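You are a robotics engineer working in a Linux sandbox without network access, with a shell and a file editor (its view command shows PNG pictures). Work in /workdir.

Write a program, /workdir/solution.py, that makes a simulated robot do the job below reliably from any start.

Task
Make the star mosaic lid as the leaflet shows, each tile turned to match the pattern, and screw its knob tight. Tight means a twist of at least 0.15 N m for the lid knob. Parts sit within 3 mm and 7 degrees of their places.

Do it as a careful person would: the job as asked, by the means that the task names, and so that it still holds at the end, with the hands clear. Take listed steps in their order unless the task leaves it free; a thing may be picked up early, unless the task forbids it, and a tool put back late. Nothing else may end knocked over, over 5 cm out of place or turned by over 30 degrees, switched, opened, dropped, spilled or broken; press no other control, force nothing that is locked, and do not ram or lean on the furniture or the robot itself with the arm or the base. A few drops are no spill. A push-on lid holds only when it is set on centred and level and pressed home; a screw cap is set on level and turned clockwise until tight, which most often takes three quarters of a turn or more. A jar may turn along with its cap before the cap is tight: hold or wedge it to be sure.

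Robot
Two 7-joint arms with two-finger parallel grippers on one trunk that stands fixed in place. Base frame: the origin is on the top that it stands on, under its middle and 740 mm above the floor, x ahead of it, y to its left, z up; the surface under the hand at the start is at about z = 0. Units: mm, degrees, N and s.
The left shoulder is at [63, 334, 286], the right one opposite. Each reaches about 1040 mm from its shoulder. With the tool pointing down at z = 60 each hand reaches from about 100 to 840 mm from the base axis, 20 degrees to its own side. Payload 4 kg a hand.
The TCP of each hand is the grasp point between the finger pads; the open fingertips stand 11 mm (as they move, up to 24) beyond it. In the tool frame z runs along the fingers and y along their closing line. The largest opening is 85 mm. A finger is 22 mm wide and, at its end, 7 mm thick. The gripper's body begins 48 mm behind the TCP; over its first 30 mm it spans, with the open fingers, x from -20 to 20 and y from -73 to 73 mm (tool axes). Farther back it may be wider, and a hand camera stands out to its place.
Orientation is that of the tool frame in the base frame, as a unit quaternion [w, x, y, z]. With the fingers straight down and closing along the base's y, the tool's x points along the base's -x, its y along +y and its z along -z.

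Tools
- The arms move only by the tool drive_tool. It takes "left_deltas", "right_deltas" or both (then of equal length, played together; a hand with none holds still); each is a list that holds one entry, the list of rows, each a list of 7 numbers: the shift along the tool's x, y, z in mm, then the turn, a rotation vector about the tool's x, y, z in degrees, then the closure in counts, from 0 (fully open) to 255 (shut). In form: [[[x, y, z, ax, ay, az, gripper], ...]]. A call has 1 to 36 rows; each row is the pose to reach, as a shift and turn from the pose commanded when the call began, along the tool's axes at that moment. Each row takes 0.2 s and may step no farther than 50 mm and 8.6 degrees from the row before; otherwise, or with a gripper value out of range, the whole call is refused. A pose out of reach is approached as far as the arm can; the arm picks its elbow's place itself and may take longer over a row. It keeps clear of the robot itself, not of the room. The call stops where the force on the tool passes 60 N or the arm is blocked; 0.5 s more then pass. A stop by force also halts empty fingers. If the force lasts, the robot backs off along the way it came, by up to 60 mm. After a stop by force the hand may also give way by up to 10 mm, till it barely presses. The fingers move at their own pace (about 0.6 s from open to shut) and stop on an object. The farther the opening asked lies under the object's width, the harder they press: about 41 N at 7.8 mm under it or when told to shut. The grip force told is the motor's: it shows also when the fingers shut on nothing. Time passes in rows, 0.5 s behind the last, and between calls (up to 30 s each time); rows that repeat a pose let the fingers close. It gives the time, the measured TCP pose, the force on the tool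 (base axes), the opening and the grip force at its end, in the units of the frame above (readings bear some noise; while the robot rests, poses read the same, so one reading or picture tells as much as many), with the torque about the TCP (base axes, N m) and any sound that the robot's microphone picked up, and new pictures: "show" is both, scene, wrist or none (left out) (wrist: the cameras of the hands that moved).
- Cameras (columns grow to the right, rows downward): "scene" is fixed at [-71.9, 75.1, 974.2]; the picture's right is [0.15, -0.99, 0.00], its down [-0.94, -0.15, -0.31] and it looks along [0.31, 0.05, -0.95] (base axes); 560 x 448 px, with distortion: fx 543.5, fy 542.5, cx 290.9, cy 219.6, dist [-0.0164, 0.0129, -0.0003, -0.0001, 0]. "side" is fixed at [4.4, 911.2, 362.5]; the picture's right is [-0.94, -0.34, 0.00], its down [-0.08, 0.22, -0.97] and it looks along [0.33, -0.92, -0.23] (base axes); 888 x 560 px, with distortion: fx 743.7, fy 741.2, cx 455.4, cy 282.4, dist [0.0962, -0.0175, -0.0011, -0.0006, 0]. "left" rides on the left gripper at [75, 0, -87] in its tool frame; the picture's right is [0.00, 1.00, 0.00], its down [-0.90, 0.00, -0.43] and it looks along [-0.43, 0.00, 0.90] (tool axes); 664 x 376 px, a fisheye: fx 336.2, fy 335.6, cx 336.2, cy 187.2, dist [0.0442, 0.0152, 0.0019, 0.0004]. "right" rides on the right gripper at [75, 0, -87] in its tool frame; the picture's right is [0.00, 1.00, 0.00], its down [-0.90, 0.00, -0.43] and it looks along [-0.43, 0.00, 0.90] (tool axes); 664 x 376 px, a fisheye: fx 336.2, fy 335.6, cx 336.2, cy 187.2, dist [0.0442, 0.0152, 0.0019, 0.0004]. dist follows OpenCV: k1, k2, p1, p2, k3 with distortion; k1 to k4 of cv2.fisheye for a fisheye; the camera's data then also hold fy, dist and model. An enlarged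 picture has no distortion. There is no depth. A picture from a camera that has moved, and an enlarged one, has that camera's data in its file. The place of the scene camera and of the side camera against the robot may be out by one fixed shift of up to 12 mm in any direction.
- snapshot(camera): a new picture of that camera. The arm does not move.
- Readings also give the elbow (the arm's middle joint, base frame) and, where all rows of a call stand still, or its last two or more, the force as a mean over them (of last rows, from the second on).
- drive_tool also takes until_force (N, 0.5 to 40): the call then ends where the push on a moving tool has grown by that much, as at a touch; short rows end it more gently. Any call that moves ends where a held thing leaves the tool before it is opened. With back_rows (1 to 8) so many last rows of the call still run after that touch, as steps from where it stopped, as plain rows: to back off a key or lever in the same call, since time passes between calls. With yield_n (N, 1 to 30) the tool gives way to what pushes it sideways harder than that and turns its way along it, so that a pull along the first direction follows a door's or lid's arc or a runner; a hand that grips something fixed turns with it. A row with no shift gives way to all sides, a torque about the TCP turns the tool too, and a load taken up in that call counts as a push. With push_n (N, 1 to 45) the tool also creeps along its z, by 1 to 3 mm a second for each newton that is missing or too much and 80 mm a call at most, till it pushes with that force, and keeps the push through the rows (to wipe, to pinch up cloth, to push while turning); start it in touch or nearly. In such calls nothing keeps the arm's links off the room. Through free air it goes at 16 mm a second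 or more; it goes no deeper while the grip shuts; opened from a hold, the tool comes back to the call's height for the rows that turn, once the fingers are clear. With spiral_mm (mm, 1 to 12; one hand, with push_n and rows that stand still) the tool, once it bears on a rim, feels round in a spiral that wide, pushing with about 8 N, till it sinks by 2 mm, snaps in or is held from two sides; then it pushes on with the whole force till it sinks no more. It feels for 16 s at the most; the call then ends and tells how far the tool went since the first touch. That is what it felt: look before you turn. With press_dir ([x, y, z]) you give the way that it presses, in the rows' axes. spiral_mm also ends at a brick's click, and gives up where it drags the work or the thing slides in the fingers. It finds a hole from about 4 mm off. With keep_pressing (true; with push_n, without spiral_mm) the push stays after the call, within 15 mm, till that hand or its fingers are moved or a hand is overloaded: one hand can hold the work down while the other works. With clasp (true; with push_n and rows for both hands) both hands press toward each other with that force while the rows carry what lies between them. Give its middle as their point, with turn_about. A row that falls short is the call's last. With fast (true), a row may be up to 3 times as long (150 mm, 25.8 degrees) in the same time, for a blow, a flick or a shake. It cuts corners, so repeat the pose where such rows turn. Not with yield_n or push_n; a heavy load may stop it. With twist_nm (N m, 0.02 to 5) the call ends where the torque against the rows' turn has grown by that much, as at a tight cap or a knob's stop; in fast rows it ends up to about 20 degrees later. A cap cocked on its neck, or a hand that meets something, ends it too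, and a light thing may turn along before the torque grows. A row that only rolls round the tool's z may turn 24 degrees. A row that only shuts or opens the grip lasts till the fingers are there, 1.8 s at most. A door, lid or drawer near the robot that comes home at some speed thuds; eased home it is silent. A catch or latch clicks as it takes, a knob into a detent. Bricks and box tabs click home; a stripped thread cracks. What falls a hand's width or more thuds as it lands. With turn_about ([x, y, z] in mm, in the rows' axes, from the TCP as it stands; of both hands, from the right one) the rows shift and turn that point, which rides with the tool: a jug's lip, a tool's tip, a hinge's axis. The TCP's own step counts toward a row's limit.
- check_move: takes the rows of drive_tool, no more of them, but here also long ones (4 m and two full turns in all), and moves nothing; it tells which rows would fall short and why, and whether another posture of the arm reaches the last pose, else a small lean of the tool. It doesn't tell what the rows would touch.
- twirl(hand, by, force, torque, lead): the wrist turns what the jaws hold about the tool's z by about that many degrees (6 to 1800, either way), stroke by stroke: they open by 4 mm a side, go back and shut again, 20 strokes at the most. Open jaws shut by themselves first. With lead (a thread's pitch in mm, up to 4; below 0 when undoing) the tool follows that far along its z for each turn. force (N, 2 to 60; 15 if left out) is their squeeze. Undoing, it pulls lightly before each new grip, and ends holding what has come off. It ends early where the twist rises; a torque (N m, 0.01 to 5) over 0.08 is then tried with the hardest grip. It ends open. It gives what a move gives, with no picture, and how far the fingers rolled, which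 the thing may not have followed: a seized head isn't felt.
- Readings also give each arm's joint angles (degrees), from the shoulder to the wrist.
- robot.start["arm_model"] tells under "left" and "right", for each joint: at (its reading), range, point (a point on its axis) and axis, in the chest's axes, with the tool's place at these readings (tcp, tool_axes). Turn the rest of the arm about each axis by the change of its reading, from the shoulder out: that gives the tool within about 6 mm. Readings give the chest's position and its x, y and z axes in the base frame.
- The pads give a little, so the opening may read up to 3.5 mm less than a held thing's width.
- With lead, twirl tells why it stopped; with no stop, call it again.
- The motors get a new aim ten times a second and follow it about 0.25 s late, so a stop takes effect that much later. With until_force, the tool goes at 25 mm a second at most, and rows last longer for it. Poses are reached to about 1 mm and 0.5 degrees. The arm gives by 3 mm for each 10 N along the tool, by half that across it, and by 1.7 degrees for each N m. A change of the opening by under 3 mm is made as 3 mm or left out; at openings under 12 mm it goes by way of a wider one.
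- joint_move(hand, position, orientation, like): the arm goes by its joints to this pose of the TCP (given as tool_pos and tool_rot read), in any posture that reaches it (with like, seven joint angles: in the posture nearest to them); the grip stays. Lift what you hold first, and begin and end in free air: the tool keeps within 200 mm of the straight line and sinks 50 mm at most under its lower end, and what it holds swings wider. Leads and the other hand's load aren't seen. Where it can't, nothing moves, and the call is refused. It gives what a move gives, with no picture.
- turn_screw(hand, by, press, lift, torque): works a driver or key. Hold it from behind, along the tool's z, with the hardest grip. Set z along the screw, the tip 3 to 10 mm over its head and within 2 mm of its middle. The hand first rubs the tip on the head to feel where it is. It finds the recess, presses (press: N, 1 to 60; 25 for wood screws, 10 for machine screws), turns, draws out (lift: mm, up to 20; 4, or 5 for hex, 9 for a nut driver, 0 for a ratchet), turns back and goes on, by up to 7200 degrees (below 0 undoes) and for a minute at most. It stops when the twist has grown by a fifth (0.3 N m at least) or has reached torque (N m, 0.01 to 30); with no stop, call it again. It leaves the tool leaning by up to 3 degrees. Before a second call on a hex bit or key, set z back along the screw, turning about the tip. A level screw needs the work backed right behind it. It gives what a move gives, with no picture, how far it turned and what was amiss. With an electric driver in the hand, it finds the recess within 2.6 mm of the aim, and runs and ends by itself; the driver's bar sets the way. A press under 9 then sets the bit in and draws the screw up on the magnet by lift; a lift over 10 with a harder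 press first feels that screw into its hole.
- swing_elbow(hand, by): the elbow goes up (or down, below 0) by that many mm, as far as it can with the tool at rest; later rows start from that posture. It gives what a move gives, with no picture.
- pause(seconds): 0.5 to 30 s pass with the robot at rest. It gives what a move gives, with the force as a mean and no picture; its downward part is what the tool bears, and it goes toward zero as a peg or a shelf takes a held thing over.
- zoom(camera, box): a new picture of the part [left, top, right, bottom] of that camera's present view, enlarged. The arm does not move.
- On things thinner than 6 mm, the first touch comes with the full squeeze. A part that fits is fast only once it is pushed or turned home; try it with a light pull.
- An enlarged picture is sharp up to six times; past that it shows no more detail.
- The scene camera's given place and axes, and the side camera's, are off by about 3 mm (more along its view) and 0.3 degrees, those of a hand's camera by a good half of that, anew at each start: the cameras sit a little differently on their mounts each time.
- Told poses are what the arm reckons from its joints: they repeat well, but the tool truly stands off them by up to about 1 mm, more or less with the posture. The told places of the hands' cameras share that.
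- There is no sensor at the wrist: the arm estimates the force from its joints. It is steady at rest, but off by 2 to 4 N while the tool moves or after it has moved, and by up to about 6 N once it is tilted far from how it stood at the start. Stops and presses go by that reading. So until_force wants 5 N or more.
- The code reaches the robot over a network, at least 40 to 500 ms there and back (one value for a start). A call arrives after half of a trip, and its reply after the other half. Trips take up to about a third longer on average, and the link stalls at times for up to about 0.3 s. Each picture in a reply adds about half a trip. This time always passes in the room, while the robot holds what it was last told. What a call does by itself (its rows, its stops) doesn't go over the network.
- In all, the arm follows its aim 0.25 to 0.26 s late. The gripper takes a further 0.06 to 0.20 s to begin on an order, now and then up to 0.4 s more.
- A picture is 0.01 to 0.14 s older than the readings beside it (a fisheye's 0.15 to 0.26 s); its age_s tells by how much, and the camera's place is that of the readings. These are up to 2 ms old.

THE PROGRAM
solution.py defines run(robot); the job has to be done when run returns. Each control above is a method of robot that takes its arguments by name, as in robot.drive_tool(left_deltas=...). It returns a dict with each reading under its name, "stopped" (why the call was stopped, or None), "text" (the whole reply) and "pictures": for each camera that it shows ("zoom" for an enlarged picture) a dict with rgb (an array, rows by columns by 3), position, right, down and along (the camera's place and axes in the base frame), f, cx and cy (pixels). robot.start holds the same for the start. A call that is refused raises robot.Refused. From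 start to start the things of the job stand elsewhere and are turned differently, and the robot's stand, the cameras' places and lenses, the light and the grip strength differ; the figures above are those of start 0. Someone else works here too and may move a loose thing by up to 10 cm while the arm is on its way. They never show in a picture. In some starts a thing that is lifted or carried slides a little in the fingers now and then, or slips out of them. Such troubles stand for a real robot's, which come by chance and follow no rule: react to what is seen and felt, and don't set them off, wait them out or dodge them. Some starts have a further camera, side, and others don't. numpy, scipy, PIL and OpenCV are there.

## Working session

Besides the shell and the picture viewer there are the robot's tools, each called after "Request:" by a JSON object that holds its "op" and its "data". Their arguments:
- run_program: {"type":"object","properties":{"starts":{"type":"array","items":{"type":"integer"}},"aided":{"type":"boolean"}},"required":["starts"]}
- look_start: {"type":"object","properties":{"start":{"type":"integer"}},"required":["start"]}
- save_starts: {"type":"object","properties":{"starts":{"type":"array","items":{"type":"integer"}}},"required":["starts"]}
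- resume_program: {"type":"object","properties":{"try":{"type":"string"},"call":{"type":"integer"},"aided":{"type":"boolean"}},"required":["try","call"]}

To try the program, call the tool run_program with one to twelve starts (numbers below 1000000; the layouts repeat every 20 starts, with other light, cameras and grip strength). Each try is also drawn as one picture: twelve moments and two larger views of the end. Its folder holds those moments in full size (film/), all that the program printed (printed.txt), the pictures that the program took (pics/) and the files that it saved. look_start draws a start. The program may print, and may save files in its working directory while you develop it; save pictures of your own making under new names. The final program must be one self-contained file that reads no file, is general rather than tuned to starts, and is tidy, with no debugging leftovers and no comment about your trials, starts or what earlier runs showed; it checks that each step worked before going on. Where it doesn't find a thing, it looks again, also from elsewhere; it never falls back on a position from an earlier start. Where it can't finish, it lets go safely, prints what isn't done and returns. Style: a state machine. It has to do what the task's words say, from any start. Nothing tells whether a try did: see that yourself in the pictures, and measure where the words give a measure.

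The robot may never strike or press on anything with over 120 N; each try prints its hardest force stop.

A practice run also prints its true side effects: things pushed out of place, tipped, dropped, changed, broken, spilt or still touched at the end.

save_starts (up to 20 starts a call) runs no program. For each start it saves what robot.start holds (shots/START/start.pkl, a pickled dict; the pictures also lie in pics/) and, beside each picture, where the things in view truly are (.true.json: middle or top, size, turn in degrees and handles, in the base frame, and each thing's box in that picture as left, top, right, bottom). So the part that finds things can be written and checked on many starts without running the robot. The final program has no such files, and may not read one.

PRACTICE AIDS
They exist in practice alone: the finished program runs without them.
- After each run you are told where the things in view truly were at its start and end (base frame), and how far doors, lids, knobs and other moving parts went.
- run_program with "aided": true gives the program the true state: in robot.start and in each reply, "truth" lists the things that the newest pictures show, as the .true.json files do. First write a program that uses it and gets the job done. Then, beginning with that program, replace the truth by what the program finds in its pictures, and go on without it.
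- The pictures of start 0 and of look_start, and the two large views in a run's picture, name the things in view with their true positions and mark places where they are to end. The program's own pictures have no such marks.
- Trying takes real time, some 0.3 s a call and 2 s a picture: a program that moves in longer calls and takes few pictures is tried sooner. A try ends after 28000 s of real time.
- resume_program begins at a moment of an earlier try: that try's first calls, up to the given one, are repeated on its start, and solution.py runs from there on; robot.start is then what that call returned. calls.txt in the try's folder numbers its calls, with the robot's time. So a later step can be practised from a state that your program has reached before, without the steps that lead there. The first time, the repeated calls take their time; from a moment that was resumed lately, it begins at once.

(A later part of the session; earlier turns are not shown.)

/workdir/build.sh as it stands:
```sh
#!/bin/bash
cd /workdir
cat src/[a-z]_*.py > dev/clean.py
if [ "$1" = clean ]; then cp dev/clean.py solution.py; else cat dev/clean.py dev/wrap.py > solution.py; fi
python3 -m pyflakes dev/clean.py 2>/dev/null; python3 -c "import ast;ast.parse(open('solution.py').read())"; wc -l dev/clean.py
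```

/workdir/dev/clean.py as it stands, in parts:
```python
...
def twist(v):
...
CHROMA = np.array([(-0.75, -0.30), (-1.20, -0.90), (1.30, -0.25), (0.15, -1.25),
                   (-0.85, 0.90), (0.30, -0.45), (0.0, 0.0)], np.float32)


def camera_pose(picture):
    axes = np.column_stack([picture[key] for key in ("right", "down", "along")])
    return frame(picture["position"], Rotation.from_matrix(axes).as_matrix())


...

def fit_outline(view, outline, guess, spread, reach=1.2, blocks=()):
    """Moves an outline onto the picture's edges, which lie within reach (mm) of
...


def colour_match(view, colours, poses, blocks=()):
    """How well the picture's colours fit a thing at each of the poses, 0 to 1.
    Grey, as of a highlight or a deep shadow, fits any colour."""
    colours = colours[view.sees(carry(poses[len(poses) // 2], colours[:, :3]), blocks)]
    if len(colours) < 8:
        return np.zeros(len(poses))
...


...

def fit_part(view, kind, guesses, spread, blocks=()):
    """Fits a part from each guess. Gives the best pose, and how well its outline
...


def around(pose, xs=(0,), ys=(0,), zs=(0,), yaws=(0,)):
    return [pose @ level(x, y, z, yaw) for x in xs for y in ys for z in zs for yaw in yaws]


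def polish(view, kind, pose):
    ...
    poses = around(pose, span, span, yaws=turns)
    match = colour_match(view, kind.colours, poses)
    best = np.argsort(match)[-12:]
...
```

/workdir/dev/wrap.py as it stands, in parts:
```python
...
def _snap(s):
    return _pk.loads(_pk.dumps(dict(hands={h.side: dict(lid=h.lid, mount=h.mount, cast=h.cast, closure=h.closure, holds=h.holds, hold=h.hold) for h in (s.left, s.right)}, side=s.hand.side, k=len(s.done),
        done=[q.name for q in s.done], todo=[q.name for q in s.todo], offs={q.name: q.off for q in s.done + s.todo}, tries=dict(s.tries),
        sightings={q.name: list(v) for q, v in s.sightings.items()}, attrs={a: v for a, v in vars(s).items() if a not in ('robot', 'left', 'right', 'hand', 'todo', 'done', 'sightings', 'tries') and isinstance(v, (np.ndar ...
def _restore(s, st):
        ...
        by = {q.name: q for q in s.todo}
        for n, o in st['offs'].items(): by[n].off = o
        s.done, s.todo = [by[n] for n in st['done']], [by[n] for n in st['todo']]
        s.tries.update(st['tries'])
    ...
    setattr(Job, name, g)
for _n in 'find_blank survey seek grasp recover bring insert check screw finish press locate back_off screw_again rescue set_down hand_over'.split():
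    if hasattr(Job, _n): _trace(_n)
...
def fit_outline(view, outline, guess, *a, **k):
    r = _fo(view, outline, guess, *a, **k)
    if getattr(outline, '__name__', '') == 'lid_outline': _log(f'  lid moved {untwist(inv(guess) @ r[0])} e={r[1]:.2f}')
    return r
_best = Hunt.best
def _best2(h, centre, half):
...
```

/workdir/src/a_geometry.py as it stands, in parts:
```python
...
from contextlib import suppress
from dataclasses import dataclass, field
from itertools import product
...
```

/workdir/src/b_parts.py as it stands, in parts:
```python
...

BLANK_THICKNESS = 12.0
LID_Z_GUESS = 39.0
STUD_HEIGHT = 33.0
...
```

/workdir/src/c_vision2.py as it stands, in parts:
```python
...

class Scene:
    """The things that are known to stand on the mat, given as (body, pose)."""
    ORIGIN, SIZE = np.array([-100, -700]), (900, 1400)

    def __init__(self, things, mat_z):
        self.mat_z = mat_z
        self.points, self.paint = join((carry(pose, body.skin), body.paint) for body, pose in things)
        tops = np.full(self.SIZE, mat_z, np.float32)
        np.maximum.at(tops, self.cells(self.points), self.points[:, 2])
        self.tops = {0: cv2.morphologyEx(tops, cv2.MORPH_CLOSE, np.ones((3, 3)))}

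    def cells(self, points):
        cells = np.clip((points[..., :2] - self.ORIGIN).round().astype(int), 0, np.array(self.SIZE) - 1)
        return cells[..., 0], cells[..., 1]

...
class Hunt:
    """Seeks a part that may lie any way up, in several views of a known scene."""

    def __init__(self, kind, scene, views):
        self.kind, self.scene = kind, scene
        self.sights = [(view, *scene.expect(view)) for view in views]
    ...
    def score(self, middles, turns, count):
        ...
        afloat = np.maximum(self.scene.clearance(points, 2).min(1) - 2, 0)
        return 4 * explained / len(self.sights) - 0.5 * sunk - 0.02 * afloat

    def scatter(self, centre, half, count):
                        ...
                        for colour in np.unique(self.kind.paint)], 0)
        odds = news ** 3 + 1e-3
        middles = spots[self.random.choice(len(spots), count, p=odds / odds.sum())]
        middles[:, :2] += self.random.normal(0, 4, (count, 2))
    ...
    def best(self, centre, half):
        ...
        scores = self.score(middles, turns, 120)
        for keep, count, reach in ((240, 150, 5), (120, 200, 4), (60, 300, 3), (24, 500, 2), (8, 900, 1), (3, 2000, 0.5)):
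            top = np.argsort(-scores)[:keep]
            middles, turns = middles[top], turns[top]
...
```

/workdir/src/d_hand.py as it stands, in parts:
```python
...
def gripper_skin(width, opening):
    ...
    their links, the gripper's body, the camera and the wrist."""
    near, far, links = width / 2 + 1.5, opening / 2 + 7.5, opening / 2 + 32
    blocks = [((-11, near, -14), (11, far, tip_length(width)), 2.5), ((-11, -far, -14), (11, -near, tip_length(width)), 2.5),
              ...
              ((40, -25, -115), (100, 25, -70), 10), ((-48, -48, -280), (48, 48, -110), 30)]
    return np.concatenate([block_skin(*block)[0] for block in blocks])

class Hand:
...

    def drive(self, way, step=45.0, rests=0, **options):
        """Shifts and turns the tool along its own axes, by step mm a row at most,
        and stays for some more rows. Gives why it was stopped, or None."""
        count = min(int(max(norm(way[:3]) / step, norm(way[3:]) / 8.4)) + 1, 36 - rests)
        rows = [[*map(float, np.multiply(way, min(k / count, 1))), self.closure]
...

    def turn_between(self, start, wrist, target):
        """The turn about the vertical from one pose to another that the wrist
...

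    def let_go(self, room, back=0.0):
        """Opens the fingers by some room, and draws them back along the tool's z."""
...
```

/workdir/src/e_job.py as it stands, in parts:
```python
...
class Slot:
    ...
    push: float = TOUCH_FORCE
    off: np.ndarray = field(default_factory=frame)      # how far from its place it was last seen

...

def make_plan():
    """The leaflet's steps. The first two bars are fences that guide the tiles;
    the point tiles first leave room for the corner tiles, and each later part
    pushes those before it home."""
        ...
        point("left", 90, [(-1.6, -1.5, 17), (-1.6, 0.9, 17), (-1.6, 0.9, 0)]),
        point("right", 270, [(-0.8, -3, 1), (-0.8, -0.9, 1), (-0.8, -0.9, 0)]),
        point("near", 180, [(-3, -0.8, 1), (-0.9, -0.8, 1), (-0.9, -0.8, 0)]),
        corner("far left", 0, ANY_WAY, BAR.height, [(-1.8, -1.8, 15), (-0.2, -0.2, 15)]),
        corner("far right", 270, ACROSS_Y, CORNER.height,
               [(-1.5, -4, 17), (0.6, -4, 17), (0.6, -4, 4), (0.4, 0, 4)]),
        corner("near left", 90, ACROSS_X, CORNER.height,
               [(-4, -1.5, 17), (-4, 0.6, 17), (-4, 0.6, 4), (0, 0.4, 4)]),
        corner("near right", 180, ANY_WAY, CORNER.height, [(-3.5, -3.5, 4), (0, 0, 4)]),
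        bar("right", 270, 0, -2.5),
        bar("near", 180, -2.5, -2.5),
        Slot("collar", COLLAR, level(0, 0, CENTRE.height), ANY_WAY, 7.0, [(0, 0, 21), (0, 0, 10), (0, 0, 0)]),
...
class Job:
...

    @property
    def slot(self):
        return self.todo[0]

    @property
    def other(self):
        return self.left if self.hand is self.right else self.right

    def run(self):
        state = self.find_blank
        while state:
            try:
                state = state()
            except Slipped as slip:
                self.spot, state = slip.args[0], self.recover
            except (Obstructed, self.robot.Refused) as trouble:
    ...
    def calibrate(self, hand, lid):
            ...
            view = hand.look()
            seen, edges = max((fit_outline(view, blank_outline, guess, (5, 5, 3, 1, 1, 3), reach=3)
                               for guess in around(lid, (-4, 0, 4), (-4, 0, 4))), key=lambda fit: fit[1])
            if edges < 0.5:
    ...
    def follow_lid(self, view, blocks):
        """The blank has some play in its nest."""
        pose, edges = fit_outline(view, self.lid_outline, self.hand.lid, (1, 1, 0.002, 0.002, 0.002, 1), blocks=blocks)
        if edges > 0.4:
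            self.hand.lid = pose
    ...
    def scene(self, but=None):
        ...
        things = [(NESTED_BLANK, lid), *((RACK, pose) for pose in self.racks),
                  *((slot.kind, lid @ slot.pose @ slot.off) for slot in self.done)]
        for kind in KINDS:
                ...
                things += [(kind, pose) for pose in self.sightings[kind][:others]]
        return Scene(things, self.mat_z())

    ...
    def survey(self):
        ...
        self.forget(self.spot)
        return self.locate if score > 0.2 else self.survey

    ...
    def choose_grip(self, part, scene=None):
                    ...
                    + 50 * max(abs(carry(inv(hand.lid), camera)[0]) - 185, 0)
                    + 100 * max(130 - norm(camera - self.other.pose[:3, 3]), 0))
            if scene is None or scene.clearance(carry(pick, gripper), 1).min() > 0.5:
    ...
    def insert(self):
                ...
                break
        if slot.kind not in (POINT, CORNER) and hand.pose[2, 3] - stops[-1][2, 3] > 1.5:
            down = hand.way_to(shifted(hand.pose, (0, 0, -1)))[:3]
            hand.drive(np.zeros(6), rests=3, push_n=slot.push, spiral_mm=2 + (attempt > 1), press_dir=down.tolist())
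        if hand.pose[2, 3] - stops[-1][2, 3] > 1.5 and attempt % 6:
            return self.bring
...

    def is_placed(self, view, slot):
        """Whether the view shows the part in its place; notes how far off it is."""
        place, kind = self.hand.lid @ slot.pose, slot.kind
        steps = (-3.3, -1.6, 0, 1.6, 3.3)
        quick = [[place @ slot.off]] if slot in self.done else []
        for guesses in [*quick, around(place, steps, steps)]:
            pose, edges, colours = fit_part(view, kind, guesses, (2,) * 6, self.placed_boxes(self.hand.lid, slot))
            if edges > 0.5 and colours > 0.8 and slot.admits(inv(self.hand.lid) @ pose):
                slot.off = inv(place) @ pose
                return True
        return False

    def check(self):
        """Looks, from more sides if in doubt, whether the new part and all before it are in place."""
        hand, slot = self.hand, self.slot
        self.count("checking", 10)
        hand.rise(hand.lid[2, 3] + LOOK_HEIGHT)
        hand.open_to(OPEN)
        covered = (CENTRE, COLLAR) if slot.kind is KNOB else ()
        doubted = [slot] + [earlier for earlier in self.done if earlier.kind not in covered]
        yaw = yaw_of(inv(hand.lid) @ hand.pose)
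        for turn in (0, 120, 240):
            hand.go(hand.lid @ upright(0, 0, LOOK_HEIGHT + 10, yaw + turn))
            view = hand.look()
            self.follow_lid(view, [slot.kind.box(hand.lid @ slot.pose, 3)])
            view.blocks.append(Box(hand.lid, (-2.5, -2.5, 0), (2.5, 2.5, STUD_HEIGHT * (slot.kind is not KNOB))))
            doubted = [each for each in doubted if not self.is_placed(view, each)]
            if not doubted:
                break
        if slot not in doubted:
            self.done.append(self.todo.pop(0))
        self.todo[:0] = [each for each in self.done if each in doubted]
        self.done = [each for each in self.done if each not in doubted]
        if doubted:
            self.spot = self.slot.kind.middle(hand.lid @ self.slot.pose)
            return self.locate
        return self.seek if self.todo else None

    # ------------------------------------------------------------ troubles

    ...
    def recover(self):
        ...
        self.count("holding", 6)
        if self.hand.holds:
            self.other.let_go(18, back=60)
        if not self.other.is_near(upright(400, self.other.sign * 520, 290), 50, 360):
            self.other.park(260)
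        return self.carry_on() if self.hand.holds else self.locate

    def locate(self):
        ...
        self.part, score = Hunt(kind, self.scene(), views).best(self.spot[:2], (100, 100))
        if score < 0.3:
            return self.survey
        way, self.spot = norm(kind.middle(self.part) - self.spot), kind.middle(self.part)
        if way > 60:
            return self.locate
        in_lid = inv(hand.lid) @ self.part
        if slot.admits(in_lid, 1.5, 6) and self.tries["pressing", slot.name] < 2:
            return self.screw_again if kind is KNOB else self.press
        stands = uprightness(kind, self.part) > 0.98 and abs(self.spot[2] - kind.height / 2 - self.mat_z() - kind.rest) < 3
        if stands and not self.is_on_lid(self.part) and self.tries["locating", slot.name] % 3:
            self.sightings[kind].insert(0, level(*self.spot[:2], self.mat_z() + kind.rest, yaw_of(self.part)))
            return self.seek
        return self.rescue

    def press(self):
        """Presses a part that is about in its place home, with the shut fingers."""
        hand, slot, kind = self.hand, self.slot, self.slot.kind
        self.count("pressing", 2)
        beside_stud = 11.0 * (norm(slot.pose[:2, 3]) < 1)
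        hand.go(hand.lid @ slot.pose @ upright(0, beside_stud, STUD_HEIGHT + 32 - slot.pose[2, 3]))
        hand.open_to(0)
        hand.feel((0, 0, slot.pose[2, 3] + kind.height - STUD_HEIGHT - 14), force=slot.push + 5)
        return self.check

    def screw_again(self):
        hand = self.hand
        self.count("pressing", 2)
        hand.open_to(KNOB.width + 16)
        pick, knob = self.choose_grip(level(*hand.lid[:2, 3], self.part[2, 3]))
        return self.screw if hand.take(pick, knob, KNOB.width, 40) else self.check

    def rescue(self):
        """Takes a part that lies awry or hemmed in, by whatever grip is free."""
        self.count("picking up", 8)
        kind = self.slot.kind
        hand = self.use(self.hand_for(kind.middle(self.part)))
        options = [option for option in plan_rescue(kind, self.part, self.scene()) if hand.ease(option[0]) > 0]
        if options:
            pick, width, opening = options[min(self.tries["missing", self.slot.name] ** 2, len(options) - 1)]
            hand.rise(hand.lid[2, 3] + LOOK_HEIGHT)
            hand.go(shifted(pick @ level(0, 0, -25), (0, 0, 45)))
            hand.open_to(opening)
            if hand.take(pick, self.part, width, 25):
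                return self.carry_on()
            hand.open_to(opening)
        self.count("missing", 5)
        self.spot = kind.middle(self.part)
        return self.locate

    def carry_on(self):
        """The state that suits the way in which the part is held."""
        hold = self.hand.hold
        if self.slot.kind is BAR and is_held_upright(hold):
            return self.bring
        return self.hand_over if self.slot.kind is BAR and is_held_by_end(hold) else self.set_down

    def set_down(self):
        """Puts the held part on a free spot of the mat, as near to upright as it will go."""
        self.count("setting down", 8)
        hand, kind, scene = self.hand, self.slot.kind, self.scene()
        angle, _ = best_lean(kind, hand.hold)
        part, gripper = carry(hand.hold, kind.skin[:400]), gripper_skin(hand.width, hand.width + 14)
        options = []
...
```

```bash
cd /workdir && cp -r src dev/src_v2 && python3 - <<'EOF'
p='src/c_vision.py'; s=open(p).read()
a=s.index("def fit_outline("); b=s.index("def colour_match(")
s=s[:a]+'''def fit_edges(view, points, tangents, guess, spread, reach):
    """Moves an outline onto the picture's edges, which lie within reach (mm) of
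    it; spread tells how far each of the pose's six values may be off.
    Gives the pose and the share of the outline that found its edge."""
    scale = view.picture["f"] / carry(inv(view.pose), guess[:3, 3])[2]
    stiffness = 1 / np.square(spread)
    pose = guess
    for span in np.geomspace(max(reach * scale, 3), 2, 6).round().astype(int):
        pixels, normals, offsets, clarity = find_edges(
            view, carry(pose, points), tangents @ pose[:3, :3].T, span)
        slopes = np.stack([((view.project(carry(pose @ nudge, points)) - pixels) * normals).sum(1)
                           for nudge in NUDGES], 1) / 0.1
        gone, step = untwist(inv(guess) @ pose), np.zeros(6)
        for _ in range(4):
            weight = clarity / (1 + ((offsets - slopes @ step) / (0.25 * span)) ** 2)
            step = np.linalg.solve(slopes.T @ (slopes * weight[:, None]) + np.diag(stiffness),
                                   slopes.T @ (weight * offsets) - stiffness * gone)
        pose = pose @ twist(step)
    return pose, float(np.mean(clarity * (abs(offsets - slopes @ step) < max(1.0, 0.09 * scale))))


def fit_outline(view, outline, guesses, spread, reach=1.2, blocks=()):
    """Fits what the middle guess shows of an outline, from each of the guesses."""
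    middle = guesses[len(guesses) // 2]
    points, tangents = outline(carry(inv(middle), view.eye))
    seen = view.sees(carry(middle, points), blocks)
    if seen.sum() < 30:
        return [(middle, 0.0)]
    return [fit_edges(view, points[seen], tangents[seen], guess, spread, reach) for guess in guesses]


'''+s[b:]
s=s.replace('''def colour_match(view, colours, poses, blocks=()):
    """How well the picture's colours fit a thing at each of the poses, 0 to 1.
    Grey, as of a highlight or a deep shadow, fits any colour."""
    colours = colours[view.sees(carry(poses[len(poses) // 2], colours[:, :3]), blocks)]
''','''def colour_match(view, colours, about, poses, blocks=()):
    """How well the picture's colours fit a thing at each of the poses about a
    guess, 0 to 1. Grey, as of a highlight or a deep shadow, fits any colour."""
    colours = colours[view.sees(carry(about, colours[:, :3]), blocks)]
''')
a=s.index("def fit_part("); b=s.index("def around(")
s=s[:a]+'''def fit_part(view, kind, guesses, spread, blocks=(), favour=lambda pose: 0):
    """Fits a part from each guess. Gives the best pose, and how well its outline
    and its colours fit the picture."""
    spread = np.array(spread, float)
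    if not kind.symmetry:
        spread[5] = 0.01
    own = kind.colours[~np.isin(kind.colours[:, 3], (PLAIN, MAT))]
    poses, edges = zip(*fit_outline(view, kind.outline, guesses, spread, blocks=blocks))
    colours = colour_match(view, own, guesses[len(guesses) // 2], poses, blocks)
    return max(zip(poses, edges, colours), key=lambda fit: favour(fit[0]) + fit[1] + fit[2])


'''+s[b:]
s=s.replace("match = colour_match(view, kind.colours, poses)","match = colour_match(view, kind.colours, pose, poses)")
s=s.replace('''

def camera_pose(picture):''','''NUDGES = [twist(0.1 * way) for way in np.eye(6)]


def camera_pose(picture):''',1).replace("np.float32)\nNUDGES","np.float32)\nNUDGES")
open(p,'w').write(s)
p='src/e_job.py'; s=open(p).read()
s=s.replace('''max((fit_outline(view, blank_outline, guess, (5, 5, 3, 1, 1, 3), reach=3)
                               for guess in around(lid, (-4, 0, 4), (-4, 0, 4))), key=lambda fit: fit[1])''','''max(fit_outline(view, blank_outline, around(lid, (-4, 0, 4), (-4, 0, 4)),
                                          (5, 5, 3, 1, 1, 3), reach=3), key=lambda fit: fit[1])''')
s=s.replace('''        pose, edges = fit_outline(view, self.lid_outline, self.hand.lid, (1, 1, 0.002, 0.002, 0.002, 1), blocks=blocks)
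''','''        play = (1, 1, 0.002, 0.002, 0.002, 1)
        (pose, edges), = fit_outline(view, self.lid_outline, [self.hand.lid], play, blocks=blocks)
''')
open(p,'w').write(s)
EOF
sed -n 1,10p src/c_vision.py; ./build.sh
cat > dev/c1.py <<'EOF'
import sys,time,pickle,glob; sys.path.insert(0,'dev')
from rec import load,pic
import clean as m, numpy as np
from numpy.linalg import inv,norm
np.set_printoptions(precision=1,suppress=True,linewidth=200)
plan=m.make_plan(); out=[]
for d in sorted(glob.glob('runs/016*')):
    run=d[5:]; rec=load(run); L=pickle.load(open(d+'/looks.pkl','rb')); seen=set()
    for l in L:
        if l['state']!='CHECK' or l['k'] in seen or l['k']>14: continue
        seen.add(l['k']); k=l['k']; lid=l['lid']
        h=m.Hand.__new__(m.Hand); h.pose=l['pose']; h.width=l['width']
        v=m.View(pic(rec,l['n']),l['cam'],l['cast'],h.blocks())
        job=m.Job.__new__(m.Job); job.done=plan[:k]; job.hand=h; h.lid=lid
        job.follow_lid(v,[plan[k].kind.box(lid@plan[k].pose,3)]); lid=h.lid
        v.blocks.append(m.Box(lid,(-2.5,-2.5,0),(2.5,2.5,33*(k!=14))))
        for i,slot in enumerate(plan[:k+1]):
            if i<k and (slot.kind not in(m.POINT,m.CORNER) or k not in (6,9,12)): continue
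            place=lid@slot.pose; st=(-3.3,-1.6,0,1.6,3.3); G=m.around(place,st,st)
            blocks=[s.kind.box(lid@s.pose) for s in plan[:k+1] if s is not slot]
            sp=np.array((2,)*6,float); sp[5]=2 if slot.kind.symmetry else .01
            t=time.time(); poses,e=zip(*m.fit_outline(v,slot.kind.outline,G,sp,blocks=blocks))
            own=slot.kind.colours[~np.isin(slot.kind.colours[:,3],(m.PLAIN,m.MAT))]
            c=m.colour_match(v,own,place,poses,blocks)
            out.append(dict(run=run,n=l['n'],k=k,i=i,poses=[inv(lid)@p for p in poses],e=np.array(e),c=c,t=time.time()-t))
pickle.dump(out,open('dev/c1.pkl','wb'))
EOF
time python3 dev/c1.py
```

```text
# ---------------------------------------------------------------- vision

# log(red / green) and log(blue / green) of the colours MAT to GREY
CHROMA = np.array([(-0.75, -0.30), (-1.20, -0.90), (1.30, -0.25), (0.15, -1.25),
                   (-0.85, 0.90), (0.30, -0.45), (0.0, 0.0)], np.float32)
NUDGES = [twist(0.1 * way) for way in np.eye(6)]


def camera_pose(picture):
    axes = np.column_stack([picture[key] for key in ("right", "down", "along")])
1491 dev/clean.py
real	0m42.488s
user	0m42.159s
sys	0m0.455s
```

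```bash
cd /workdir && cat > dev/c2.py <<'EOF'
import sys,pickle; sys.path.insert(0,'dev')
import clean as m, numpy as np
from numpy.linalg import inv,norm
np.set_printoptions(precision=1,suppress=True,linewidth=200)
plan=m.make_plan(); out=pickle.load(open('dev/c1.pkl','rb'))
from collections import defaultdict
D=defaultdict(list)
for o in out:
    s=plan[o['i']]; rest=np.minimum(s.path[-1][:2],0) if o['i']==o['k'] else np.zeros(2)
    w=np.array([(s.kind.middle(p)-s.kind.middle(s.pose)) for p in o['poses']]); sc=o['e']+o['c']
    near=(norm(w[:,:2]-rest,axis=1)<2.6)&(abs(w[:,2])<2.5)
    if not near.any(): print('NONE',o['run'],o['k'],s.name); continue
    b=np.argmax(sc*near); far=np.argmax(sc*~near); gap=sc[b]-(sc[far] if (~near).any() else 0)
    D[s.name,o['i']==o['k']].append((*w[b],o['e'][b],o['c'][b],gap,m.tilt_of(o['poses'][b]),o['t']))
    if gap<0.0 or o['c'][b]<0.8 or o['e'][b]<0.55: print(o['run'],o['n'],o['k'],s.name,w[b],'e%.2f c%.2f'%(o['e'][b],o['c'][b]),'| far',w[far],'e%.2f c%.2f'%(o['e'][far],o['c'][far]))
np.set_printoptions(precision=2)
for k,v in D.items():
    v=np.array(v); print(k,len(v),'min',v.min(0)[:6],'max',v.max(0)[[0,1,2,6,7]])
EOF
python3 dev/c2.py
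```

```text
016_start0 430 9 right point tile [-0.9 -2.2 -0.5] e0.77 c0.75 | far [-0.4  2.   3.2] e0.68 c0.84
016_start18 346 6 right point tile [-1.5  0.6  0.2] e0.87 c0.84 | far [-1.4 -2.6  0.1] e0.92 c0.96
016_start18 439 9 right point tile [-1.2 -0.9  1. ] e0.68 c0.90 | far [-1.6 -3.3 -0.6] e0.80 c0.89
016_start18 527 12 far right corner tile [ 0.7  0.  -0.1] e0.53 c0.86 | far [ 0.5  0.5 -2.7] e0.65 c0.85
016_start6 381 9 right point tile [-1.3  1.1 -0.1] e0.83 c0.89 | far [-1.3 -2.3 -0.3] e0.88 c1.00
016_start6 455 12 far right corner tile [ 0.5 -0.7 -0.6] e0.82 c0.67 | far [ 0.5  2.6 -0.5] e0.85 c0.53
016_start7 706 12 far right corner tile [-0.2 -0.5 -0.5] e0.85 c0.76 | far [-3.5 -0.3 -0.3] e0.86 c0.63
016_start9 470 12 far right corner tile [-0.3 -0.2 -0.5] e0.73 c0.77 | far [-3.5 -0.6 -1. ] e0.75 c0.60
('far bar', True) 10 min [-0.05 -0.24 -1.09  0.76  0.99  0.11] max [0.5  0.49 0.21 1.33 0.26]
('left bar', True) 10 min [-0.85 -0.15 -0.59  0.83  0.98  0.02] max [ 0.24  0.36 -0.1   1.04  0.21]
('centre tile', True) 10 min [-0.21 -0.37 -0.16  0.77  0.97  0.2 ] max [0.45 0.7  0.35 2.67 0.19]
('far point tile', True) 10 min [-0.1  -2.15 -0.9   0.79  0.96  0.21] max [ 0.93 -1.24 -0.05  1.33  0.19]
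('left point tile', True) 10 min [-2.26 -0.04 -0.82  0.71  0.95  0.15] max [-0.55  0.82  0.17  0.83  0.19]
('right point tile', True) 10 min [-1.71 -3.2  -0.91  0.72  0.8   0.14] max [-0.3  -0.24  0.22  4.11  0.2 ]
('far point tile', False) 24 min [ 0.   -2.21 -0.69  0.67  0.91  0.06] max [0.9  0.2  0.54 1.13 0.2 ]
('left point tile', False) 24 min [-2.35  0.04 -0.7   0.7   0.93  0.1 ] max [0.67 0.75 0.49 3.09 0.16]
('right point tile', False) 24 min [-1.47 -2.39 -0.94  0.64  0.75 -0.18] max [0.3  1.06 0.95 3.63 0.16]
('near point tile', True) 10 min [-1.55 -1.2  -0.92  0.74  0.96  0.26] max [-0.62 -0.17  0.34  1.25  0.16]
('far left corner tile', True) 10 min [-2.25 -1.12 -1.08  0.72  0.83  0.02] max [0.01 0.35 0.36 1.43 0.2 ]
('far right corner tile', True) 7 min [-0.66 -1.6  -0.46  0.78  0.98  0.19] max [ 0.7   0.15 -0.25  0.56  0.19]
('near point tile', False) 14 min [-1.77 -1.87 -1.21  0.76  0.93  0.03] max [0.28 0.59 0.13 0.8  0.15]
('far left corner tile', False) 14 min [-1.11 -1.91 -0.68  0.72  0.97  0.08] max [0.31 0.41 1.82 2.64 0.15]
('far right corner tile', False) 14 min [-0.27 -2.05 -2.33  0.53  0.67 -0.11] max [0.75 2.38 0.76 4.76 0.15]
('near left corner tile', True) 7 min [-0.68 -1.03 -0.71  0.8   0.96  0.16] max [ 0.83  0.32 -0.18  0.87  0.14]
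('near right corner tile', True) 7 min [-1.3  -0.9  -0.89  0.83  0.9   0.08] max [-0.36  0.87 -0.1   1.02  0.19]
('right bar', True) 7 min [-0.35 -0.65 -0.27  0.88  0.99  0.14] max [ 0.24 -0.07  0.26  1.1   0.2 ]
('near left corner tile', False) 7 min [-0.19 -1.35 -1.84  0.72  0.88  0.12] max [ 0.85  1.16 -0.32  1.78  0.15]
('near right corner tile', False) 7 min [-0.52 -1.05 -1.52  0.83  0.81  0.12] max [ 0.04  1.13 -0.33  0.68  0.15]
('near bar', True) 7 min [-0.99 -1.08 -2.08  0.75  0.99  0.06] max [-0.06  0.62 -0.18  1.08  0.14]
('collar', True) 7 min [-0.46 -0.4  -0.48  0.64  0.99  0.06] max [0.46 1.15 1.4  1.24 0.13]
('knob', True) 4 min [-1.04 -0.61 -0.13  0.95  0.94  0.31] max [-0.2   0.46  0.72  0.76  0.13]
```

```bash
cd /workdir && python3 - <<'EOF'
def sub(s, old, new, n=1):
    assert s.count(old) >= 1, old
    return s.replace(old, new) if n == 0 else s.replace(old, new, n)
def cut(s, a, b, new):
    i = s.index(a); j = s.index(b, i)
    return s[:i] + new + s[j:]

p='src/b_parts.py'; s=open(p).read()
s=sub(s,"BLANK_THICKNESS = 12.0\n","MAT_LOW, MAT_HIGH = (-100, -302, -500), (190, 308, 500)     # the room over the mat, in the lid's frame\nBLANK_THICKNESS = 12.0\n")
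open(p,'w').write(s)

p='src/c_vision2.py'; s=open(p).read()
s=cut(s,"class Scene:","    def cells(",'''class Scene:
    """The things that are known to stand on the mat, given as (body, pose),
    and the leaflet, which leans back behind it."""
    ORIGIN, SIZE = np.array([-100, -700]), (900, 1400)

    def __init__(self, things, lid):
        self.mat = Box(lid, MAT_LOW, MAT_HIGH)
        self.points, self.paint = join((carry(pose, body.skin), body.paint) for body, pose in things)
        behind = np.maximum(self.ORIGIN[0] + np.arange(self.SIZE[0]) - lid[0, 3] - MAT_HIGH[0] - 15, 0)
        tops = np.repeat(np.float32(lid[2, 3] - BLANK_THICKNESS + 1.4 * behind[:, None]), self.SIZE[1], 1)
        np.maximum.at(tops, self.cells(self.points), self.points[:, 2])
        self.tops = {0: cv2.morphologyEx(tops, cv2.MORPH_CLOSE, np.ones((3, 3)))}

''')
s=sub(s,"        return 4 * explained / len(self.sights) - 0.5 * sunk - 0.02 * afloat\n",
"        return 4 * explained / len(self.sights) - 0.5 * sunk - 0.02 * afloat - self.scene.mat.distance(middles)\n")
s=sub(s,"        odds = news ** 3 + 1e-3\n","        odds = (news ** 3 + 1e-3) / (1 + self.scene.mat.distance(spots) ** 2)\n")
s=sub(s,"        for keep, count, reach in ((240, 150, 5), (120, 200, 4), (60, 300, 3), (24, 500, 2), (8, 900, 1), (3, 2000, 0.5)):\n",
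"        for keep, count, reach in self.ROUNDS:\n")
s=sub(s,'''in several views of a known scene."""

''','''in several views of a known scene."""
    ROUNDS = ((240, 150, 5), (120, 200, 4), (60, 300, 3), (24, 500, 2), (8, 900, 1), (3, 2000, 0.5))

''')
open(p,'w').write(s)

p='src/d_hand.py'; s=open(p).read()
s=cut(s,"    near, far, links =","    return np.concatenate([block_skin(*block)",'''    near, far, links, tip = width / 2 + 1.5, opening / 2 + 7.5, opening / 2 + 32, tip_length(width)
    blocks = [((-11, near, -14), (11, far, tip), 2.5), ((-11, -far, -14), (11, -near, tip), 2.5),
              ((-18, -links, -48), (18, links, -10), 8), ((-40, -60, -110), (40, 60, -48), 15),
              ((40, -25, -115), (100, 25, -70), 10), ((-48, -48, -280), (48, 48, -110), 30)]
''')
s=sub(s,'''    def turn_between(''','''    def crowding(self, pose):
        """How much too near the camera is to the foot of the other arm."""
        return max(165 - norm(carry(pose, (100, 0, -90))[:2] * (1, -self.sign) - SHOULDER), 0)

    def turn_between(''')
s=sub(s,'''    def let_go(''','''    def slide(self, touch, by, force):
        """Presses the shut fingers down on a thing, with their tips about at the
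        pose touch, and drags it by a motion that is given in the base frame."""
        clear = self.lid[2, 3] + STUD_HEIGHT + 32
        pick = touch @ level(0, 0, -tip_length(0))
        above = shifted(pick, (0, 0, max(clear - pick[2, 3], 15)))
        self.go(shifted(above, (0, 0, 10)))
        self.open_to(0)
        self.align(above, 0.8, 3)
        if self.feel(pick[:3, 3] - above[:3, 3] - (0, 0, 8), 2.0, 6.0):
            way = self.way_to(by @ self.pose)
            self.drive(way, min(1.5, 3 * norm(way[:3]) / (norm(way[3:]) + 1e-6)), rests=3, push_n=force)
        self.rise(above[2, 3])

    def let_go(''')
s=sub(s,"        count = min(int(max(norm(way[:3]) / step,","        count = min(int(max(norm(way[:3]) / max(step, 0.1),")
open(p,'w').write(s)

p='src/d_rescue.py'; s=open(p).read()
s+='''
def plan_escape(kind, part, scene):
    """A level shift through free room after which a hemmed-in part can be gripped."""
    skin = carry(part, kind.skin[:600])
    sunk = min(scene.clearance(skin, -2).min(), 0)
    ways = circle((0, 0, 0), 1, 8, -22.5, 337.5)[0]
    for distance in (10, 20, 35, 50):
        ways = [way for way in ways if not scene.mat.distance(skin + distance * way).any()
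                and all(scene.clearance(skin + d * way, -2).min() > sunk - 2 for d in range(0, distance + 1, 5))]
        for way in ways:
            if plan_rescue(kind, shifted(part, distance * way), scene):
                return distance * way
    return None

'''
s=s.replace("reverse]\n\n\n","reverse]\n\n")
open(p,'w').write(s)

p='src/e_job.py'; s=open(p).read()
s=cut(s,"    off: np.ndarray = field","\n\ndef make_plan",'''
    @property
    def rest(self):
        """Where the part is left, for later parts to push it home."""
        return shifted(self.pose, (*np.minimum(self.path[-1][:2], 0), 0))

    def admits(self, pose, aside, high=2.5, turn=5.0):
        """Whether a part with this pose in the lid's frame is near enough to where it is left."""
        way = self.kind.middle(pose) - self.kind.middle(self.rest)
        return (norm(way[:2]) < aside and abs(way[2]) < high and abs(self.turn_from(pose)) < turn
                and uprightness(self.kind, pose) > np.cos(np.radians(turn)))

    def turn_from(self, pose):
        return wrap(yaw_of(self.pose) - yaw_of(pose), self.kind.symmetry or 1e-6)
''')
s=sub(s,"[(-0.8, -3, 1), (-0.8, -0.9, 1), (-0.8, -0.9, 0)]","[(-0.8, -3, 3), (-0.8, -0.7, 3), (-0.8, -0.7, 0)]")
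s=sub(s,"[(-3, -0.8, 1), (-0.9, -0.8, 1), (-0.9, -0.8, 0)]","[(-3, -0.8, 3), (-0.7, -0.8, 3), (-0.7, -0.8, 0)]")
s=sub(s,'bar("right", 270, 0, -2.5)','bar("right", 270, 0, -5)')
s=sub(s,'bar("near", 180, -2.5, -2.5)','bar("near", 180, -5, -2.5)')
s=sub(s,"[(-1.5, -4, 17), (0.6, -4, 17), (0.6, -4, 4), (0.4, 0, 4)]","[(-1.5, -5, 17), (0.6, -5, 17), (0.6, -5, 4), (0.4, 0, 4)]")
s=sub(s,"[(-4, -1.5, 17), (-4, 0.6, 17), (-4, 0.6, 4), (0, 0.4, 4)]","[(-5, -1.5, 17), (-5, 0.6, 17), (-5, 0.6, 4), (0, 0.4, 4)]")
s=sub(s,"[(-3.5, -3.5, 4), (0, 0, 4)]","[(-4.5, -4.5, 4), (0, 0, 4)]")
s=sub(s,"lid @ slot.pose @ slot.off) for slot in self.done)]","lid @ slot.rest) for slot in self.done)]")
s=sub(s,"return Scene(things, self.mat_z())","return Scene(things, lid)")
s=sub(s,"return self.locate if score > 0.2 else self.survey","return self.locate if score > 0.3 else self.survey")
s=sub(s,"+ 100 * max(130 - norm(camera - self.other.pose[:3, 3]), 0))","+ 100 * (hand.crowding(pick) + max(130 - norm(camera - self.other.pose[:3, 3]), 0)))")
s=sub(s,"hand.pose[2, 3] - stops[-1][2, 3] > 1.5:\n            down","hand.pose[2, 3] - stops[-1][2, 3] > 2:\n            down")
s=sub(s,"hand.pose[2, 3] - stops[-1][2, 3] > 1.5 and attempt % 6","hand.pose[2, 3] - stops[-1][2, 3] > 2.8 and attempt % 6")
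s=cut(s,"    def is_placed(","    # ------------------------------------------------------------ troubles",'''    def is_placed(self, view, slot):
        """Whether the view shows the part in its place. The newest part has to be there more exactly."""
        lid, kind, new = self.hand.lid, slot.kind, slot is self.slot
        aside = 4.0 if not new else 1.5 if kind is POINT and not self.tries["nudging", slot.name] else 2.6
        steps = (-3.3, -1.6, 0, 1.6, 3.3)
        pose, edges, colours = fit_part(view, kind, around(lid @ slot.rest, steps, steps), (2,) * 6,
                                        self.placed_boxes(lid, slot),
                                        favour=lambda pose: 0.1 * slot.admits(inv(lid) @ pose, aside))
        return edges > 0.5 and colours > (0.75 if new else 0.6) and slot.admits(inv(lid) @ pose, aside)

    def check(self):
        """Looks, from more sides if in doubt, whether the new part is in place,
        and the tiles before it too as long as the frame is open."""
        hand, slot = self.hand, self.slot
        self.count("checking", 10)
        hand.rise(hand.lid[2, 3] + LOOK_HEIGHT)
        hand.open_to(OPEN)
        is_open = any(each.kind is BAR for each in self.todo)
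        doubted = [slot] + [each for each in self.done if is_open and each.kind in (POINT, CORNER)]
        yaw = yaw_of(inv(hand.lid) @ hand.pose)
        for turn in (0, 120, 240):
            hand.go(hand.lid @ upright(0, 0, LOOK_HEIGHT + 10, yaw + turn))
            view = hand.look()
            self.follow_lid(view, [slot.kind.box(hand.lid @ slot.pose, 3)])
            view.blocks.append(Box(hand.lid, (-2.5, -2.5, 0), (2.5, 2.5, STUD_HEIGHT * (slot.kind is not KNOB))))
            doubted = [each for each in doubted if not self.is_placed(view, each)]
            if not doubted:
                break
        if slot not in doubted and (self.tight or slot.kind is not KNOB):
            self.done.append(self.todo.pop(0))
        self.todo[:0] = [each for each in self.done if each in doubted]
        self.done = [each for each in self.done if each not in doubted]
        if doubted or slot in self.todo:
            self.spot = self.slot.kind.middle(hand.lid @ self.slot.pose)
            return self.locate
        return self.seek if self.todo else None

''')
s=sub(s,'''        return self.carry_on() if self.hand.holds else self.locate
''','''        if self.hand.holds:
            return self.carry_on()
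        return self.check if norm((self.hand.lid @ self.slot.pose)[:2, 3] - self.spot[:2]) < 8 else self.locate
''')
s=cut(s,"        if score < 0.3:\n            return self.survey","    def screw_again",'''        if score < 0.3:
            return self.survey
        way, self.spot = norm(kind.middle(self.part) - self.spot), kind.middle(self.part)
        return self.locate if way > 60 else self.remedy()

    def remedy(self):
        """The state that suits the way in which the part lies."""
        slot, kind, lid = self.slot, self.slot.kind, self.hand.lid
        in_lid, nudges = inv(lid) @ self.part, self.tries["nudging", slot.name]
        if kind is KNOB and slot.admits(in_lid, 4, 8, 12) and nudges < 3:
            return self.screw_again
        if kind is not KNOB and nudges >= 2 and slot.admits(in_lid, 2.5, 2.5, 7):
            self.done.append(self.todo.pop(0))
            return self.seek
        reach = (20, 9, 35) if kind in (POINT, CORNER) else (4, 5, 15)
        if slot.admits(in_lid, *reach) and nudges < 4:
            return self.nudge
        self.forget(self.spot)
        standing = level(*self.spot[:2], self.mat_z() + kind.rest, yaw_of(self.part))
        stands = uprightness(kind, self.part) > 0.98 and norm(kind.middle(standing) - self.spot) < 3
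        if stands and not self.is_on_lid(standing) and self.tries["looking", slot.name] % 4 < 3:
            self.sightings[kind].insert(0, standing)
            return self.seek
        return self.rescue

    def nudge(self):
        """Presses on a part that lies near its place, and slides it there."""
        hand, slot, kind = self.hand, self.slot, self.slot.kind
        self.count("nudging", 4)
        middle, goal = kind.middle(self.part), kind.middle(hand.lid @ slot.rest)
        by = frame((*goal[:2], 0)) @ level(0, 0, 0, slot.turn_from(inv(hand.lid) @ self.part)) @ frame((*-middle[:2], 0))
        beside_stud = 11.0 * (kind in (CENTRE, COLLAR))
        touch = upright(*middle + (0, 0, kind.height / 2), yaw_of(hand.pose)) @ level(0, beside_stud, 0)
        hand.slide(touch, by, slot.push)
        return self.check

''')
s=sub(s,'''        self.count("pressing", 2)
        hand.open_to(KNOB.width + 16)''','''        self.count("nudging", 4)
        hand.open_to(KNOB.width + 16)''')
s=cut(s,"    def rescue(self):","    def carry_on",'''    def rescue(self):
        """Takes a part that lies awry or hemmed in, by whatever grip is free."""
        self.count("picking up", 10)
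        kind = self.slot.kind
        self.spot = kind.middle(self.part)
        hand = self.use(self.hand_for(self.spot))
        options = [option for option in plan_rescue(kind, self.part, self.scene())
                   if hand.ease(option[0]) > 0 and hand.crowding(option[0]) < 20]
        misses = self.tries["missing", self.slot.name]
        if not options or misses % 3 == 2:
            return self.drag_free
        pick, width, opening = options[min(3 * misses, len(options) - 1)]
        hand.rise(hand.lid[2, 3] + LOOK_HEIGHT)
        hand.go(shifted(pick @ level(0, 0, -25), (0, 0, 45)))
        hand.open_to(opening)
        if hand.take(pick, self.part, width, 25):
            return self.carry_on()
        hand.open_to(opening)
        self.count("missing", 8)
        return self.locate

    def drag_free(self):
        """Drags a part that offers no grip to where it does, or at least a little way."""
        hand, kind = self.hand, self.slot.kind
        attempt = self.count("missing", 8)
        way = plan_escape(kind, self.part, self.scene())
        if way is None:
            way = carry(level(0, 0, 0, 135 * attempt), (10, 0, 0))
        skin = carry(self.part, kind.skin)
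        top = skin[norm(skin[:, :2] - self.spot[:2], axis=1) < 8, 2].max()
        hand.slide(upright(*self.spot[:2], top, yaw_of(hand.pose)), frame(way), TOUCH_FORCE)
        self.spot = self.spot + way
        return self.locate

''')
open(p,'w').write(s)
p='src/a_geometry.py'; s=open(p).read()
s=sub(s,"import dataclass, field","import dataclass"); open(p,'w').write(s)

p='dev/wrap.py'; s=open(p).read()
s=sub(s," offs={q.name: q.off for q in s.done + s.todo},","")
s=sub(s,"        for n, o in st['offs'].items(): by[n].off = o\n","")
s=sub(s,"finish press locate","finish nudge drag_free locate")
s=sub(s,"{untwist(inv(guess) @ r[0])} e={r[1]:.2f}')\n    return r\n_best","{untwist(inv(guess[0]) @ r[0][0])} e={r[0][1]:.2f}')\n    return r\n_best")
open(p,'w').write(s)
EOF
tail -c 300 src/d_rescue.py | cat -A | tail -5; grep -n -B3 "def plan_escape" src/d_rescue.py; ./build.sh; awk 'length>120{print FILENAME": "FNR}' src/*.py
```

```text
        for way in ways:$
            if plan_rescue(kind, shifted(part, distance * way), scene):$
                return distance * way$
    return None$
$
87-
88-
89-
90:def plan_escape(kind, part, scene):
1561 dev/clean.py
src/e_job.py: 510
```

```bash
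cd /workdir && cat > dev/ed.py <<'EOF'
class F:
    def __init__(s,p): s.p='/workdir/'+p; s.s=open(s.p).read()
    def __enter__(s): return s
    def __exit__(s,*a):
        if a[0] is None: open(s.p,'w').write(s.s)
    def sub(s,old,new):
        assert s.s.count(old)==1,(s.s.count(old),old); s.s=s.s.replace(old,new)
    def cut(s,a,b,new):
        assert s.s.count(a)==1,(s.s.count(a),a); i=s.s.index(a); j=s.s.index(b,i); s.s=s.s[:i]+new+s.s[j:]
EOF
PYTHONPATH=dev python3 - <<'EOF'
from ed import F
with F('src/d_hand.py') as f:
    f.cut("    def drive(","        rows = ",'''    def drive(self, way, step=45.0, turn=8.4, rests=0, **options):
        """Shifts and turns the tool along its own axes, by step mm and turn degrees a row
        at most, and stays for some more rows. Gives why it was stopped, or None."""
        count = min(int(max(norm(way[:3]) / step, norm(way[3:]) / turn)) + 1, 36 - rests)
''')
    f.cut("            way = self.way_to(by @ self.pose)","        self.rise(above",'''            self.drive(self.way_to(by @ self.pose), 1.5, 3.0, rests=3, push_n=force)
''')
with F('src/d_rescue.py') as f:
    f.s=f.s.replace("\n\n\n\ndef plan_escape","\n\n\ndef plan_escape")+"\n"
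with F('src/e_job.py') as f:
    f.cut("        if kind is KNOB and slot.admits(in_lid, 4, 8, 12)","        reach = ",'''        if nudges >= 2 and slot.admits(in_lid, 2.5, 2.5, 7) and (self.tight or kind is not KNOB):
            self.done.append(self.todo.pop(0))
            return self.seek if self.todo else None
        if kind is KNOB and slot.admits(in_lid, 4, 7, 12):
            return self.screw_again
''')
    f.sub("        by = frame((*goal[:2], 0)) @ level(0, 0, 0, slot.turn_from(inv(hand.lid) @ self.part)) @ frame((*-middle[:2], 0))\n",
          "        by = level(*goal[:2], 0, slot.turn_from(inv(hand.lid) @ self.part)) @ level(*-middle[:2], 0)\n")
EOF
./build.sh; cat > dev/seq.sh <<'EOF'
#!/bin/bash
for d in /workdir/runs/$1*; do echo -n "$(basename $d): "; grep -E "^[A-Z]|RAISED|passed its limit|was blocked" $d/log.txt | sed -E 's/^([A-Z_]+) .*/\1/; s/.*RAISED ([A-Za-z]+).*/!\1/; s/.*(passed its limit|was blocked).*/!FORCE/' | tr '\n' ' ' | sed -E 's/SEEK GRASP BRING INSERT (SCREW )?CHECK /./g; s/FIND_BLANK SURVEY //; s/SEEK GRASP BRING !Slipped RECOVER/ !slip/g; s/  +/ /g' | cut -c1-${W:-600}; echo; done
EOF
chmod +x dev/seq.sh
```

```text
1560 dev/clean.py
```

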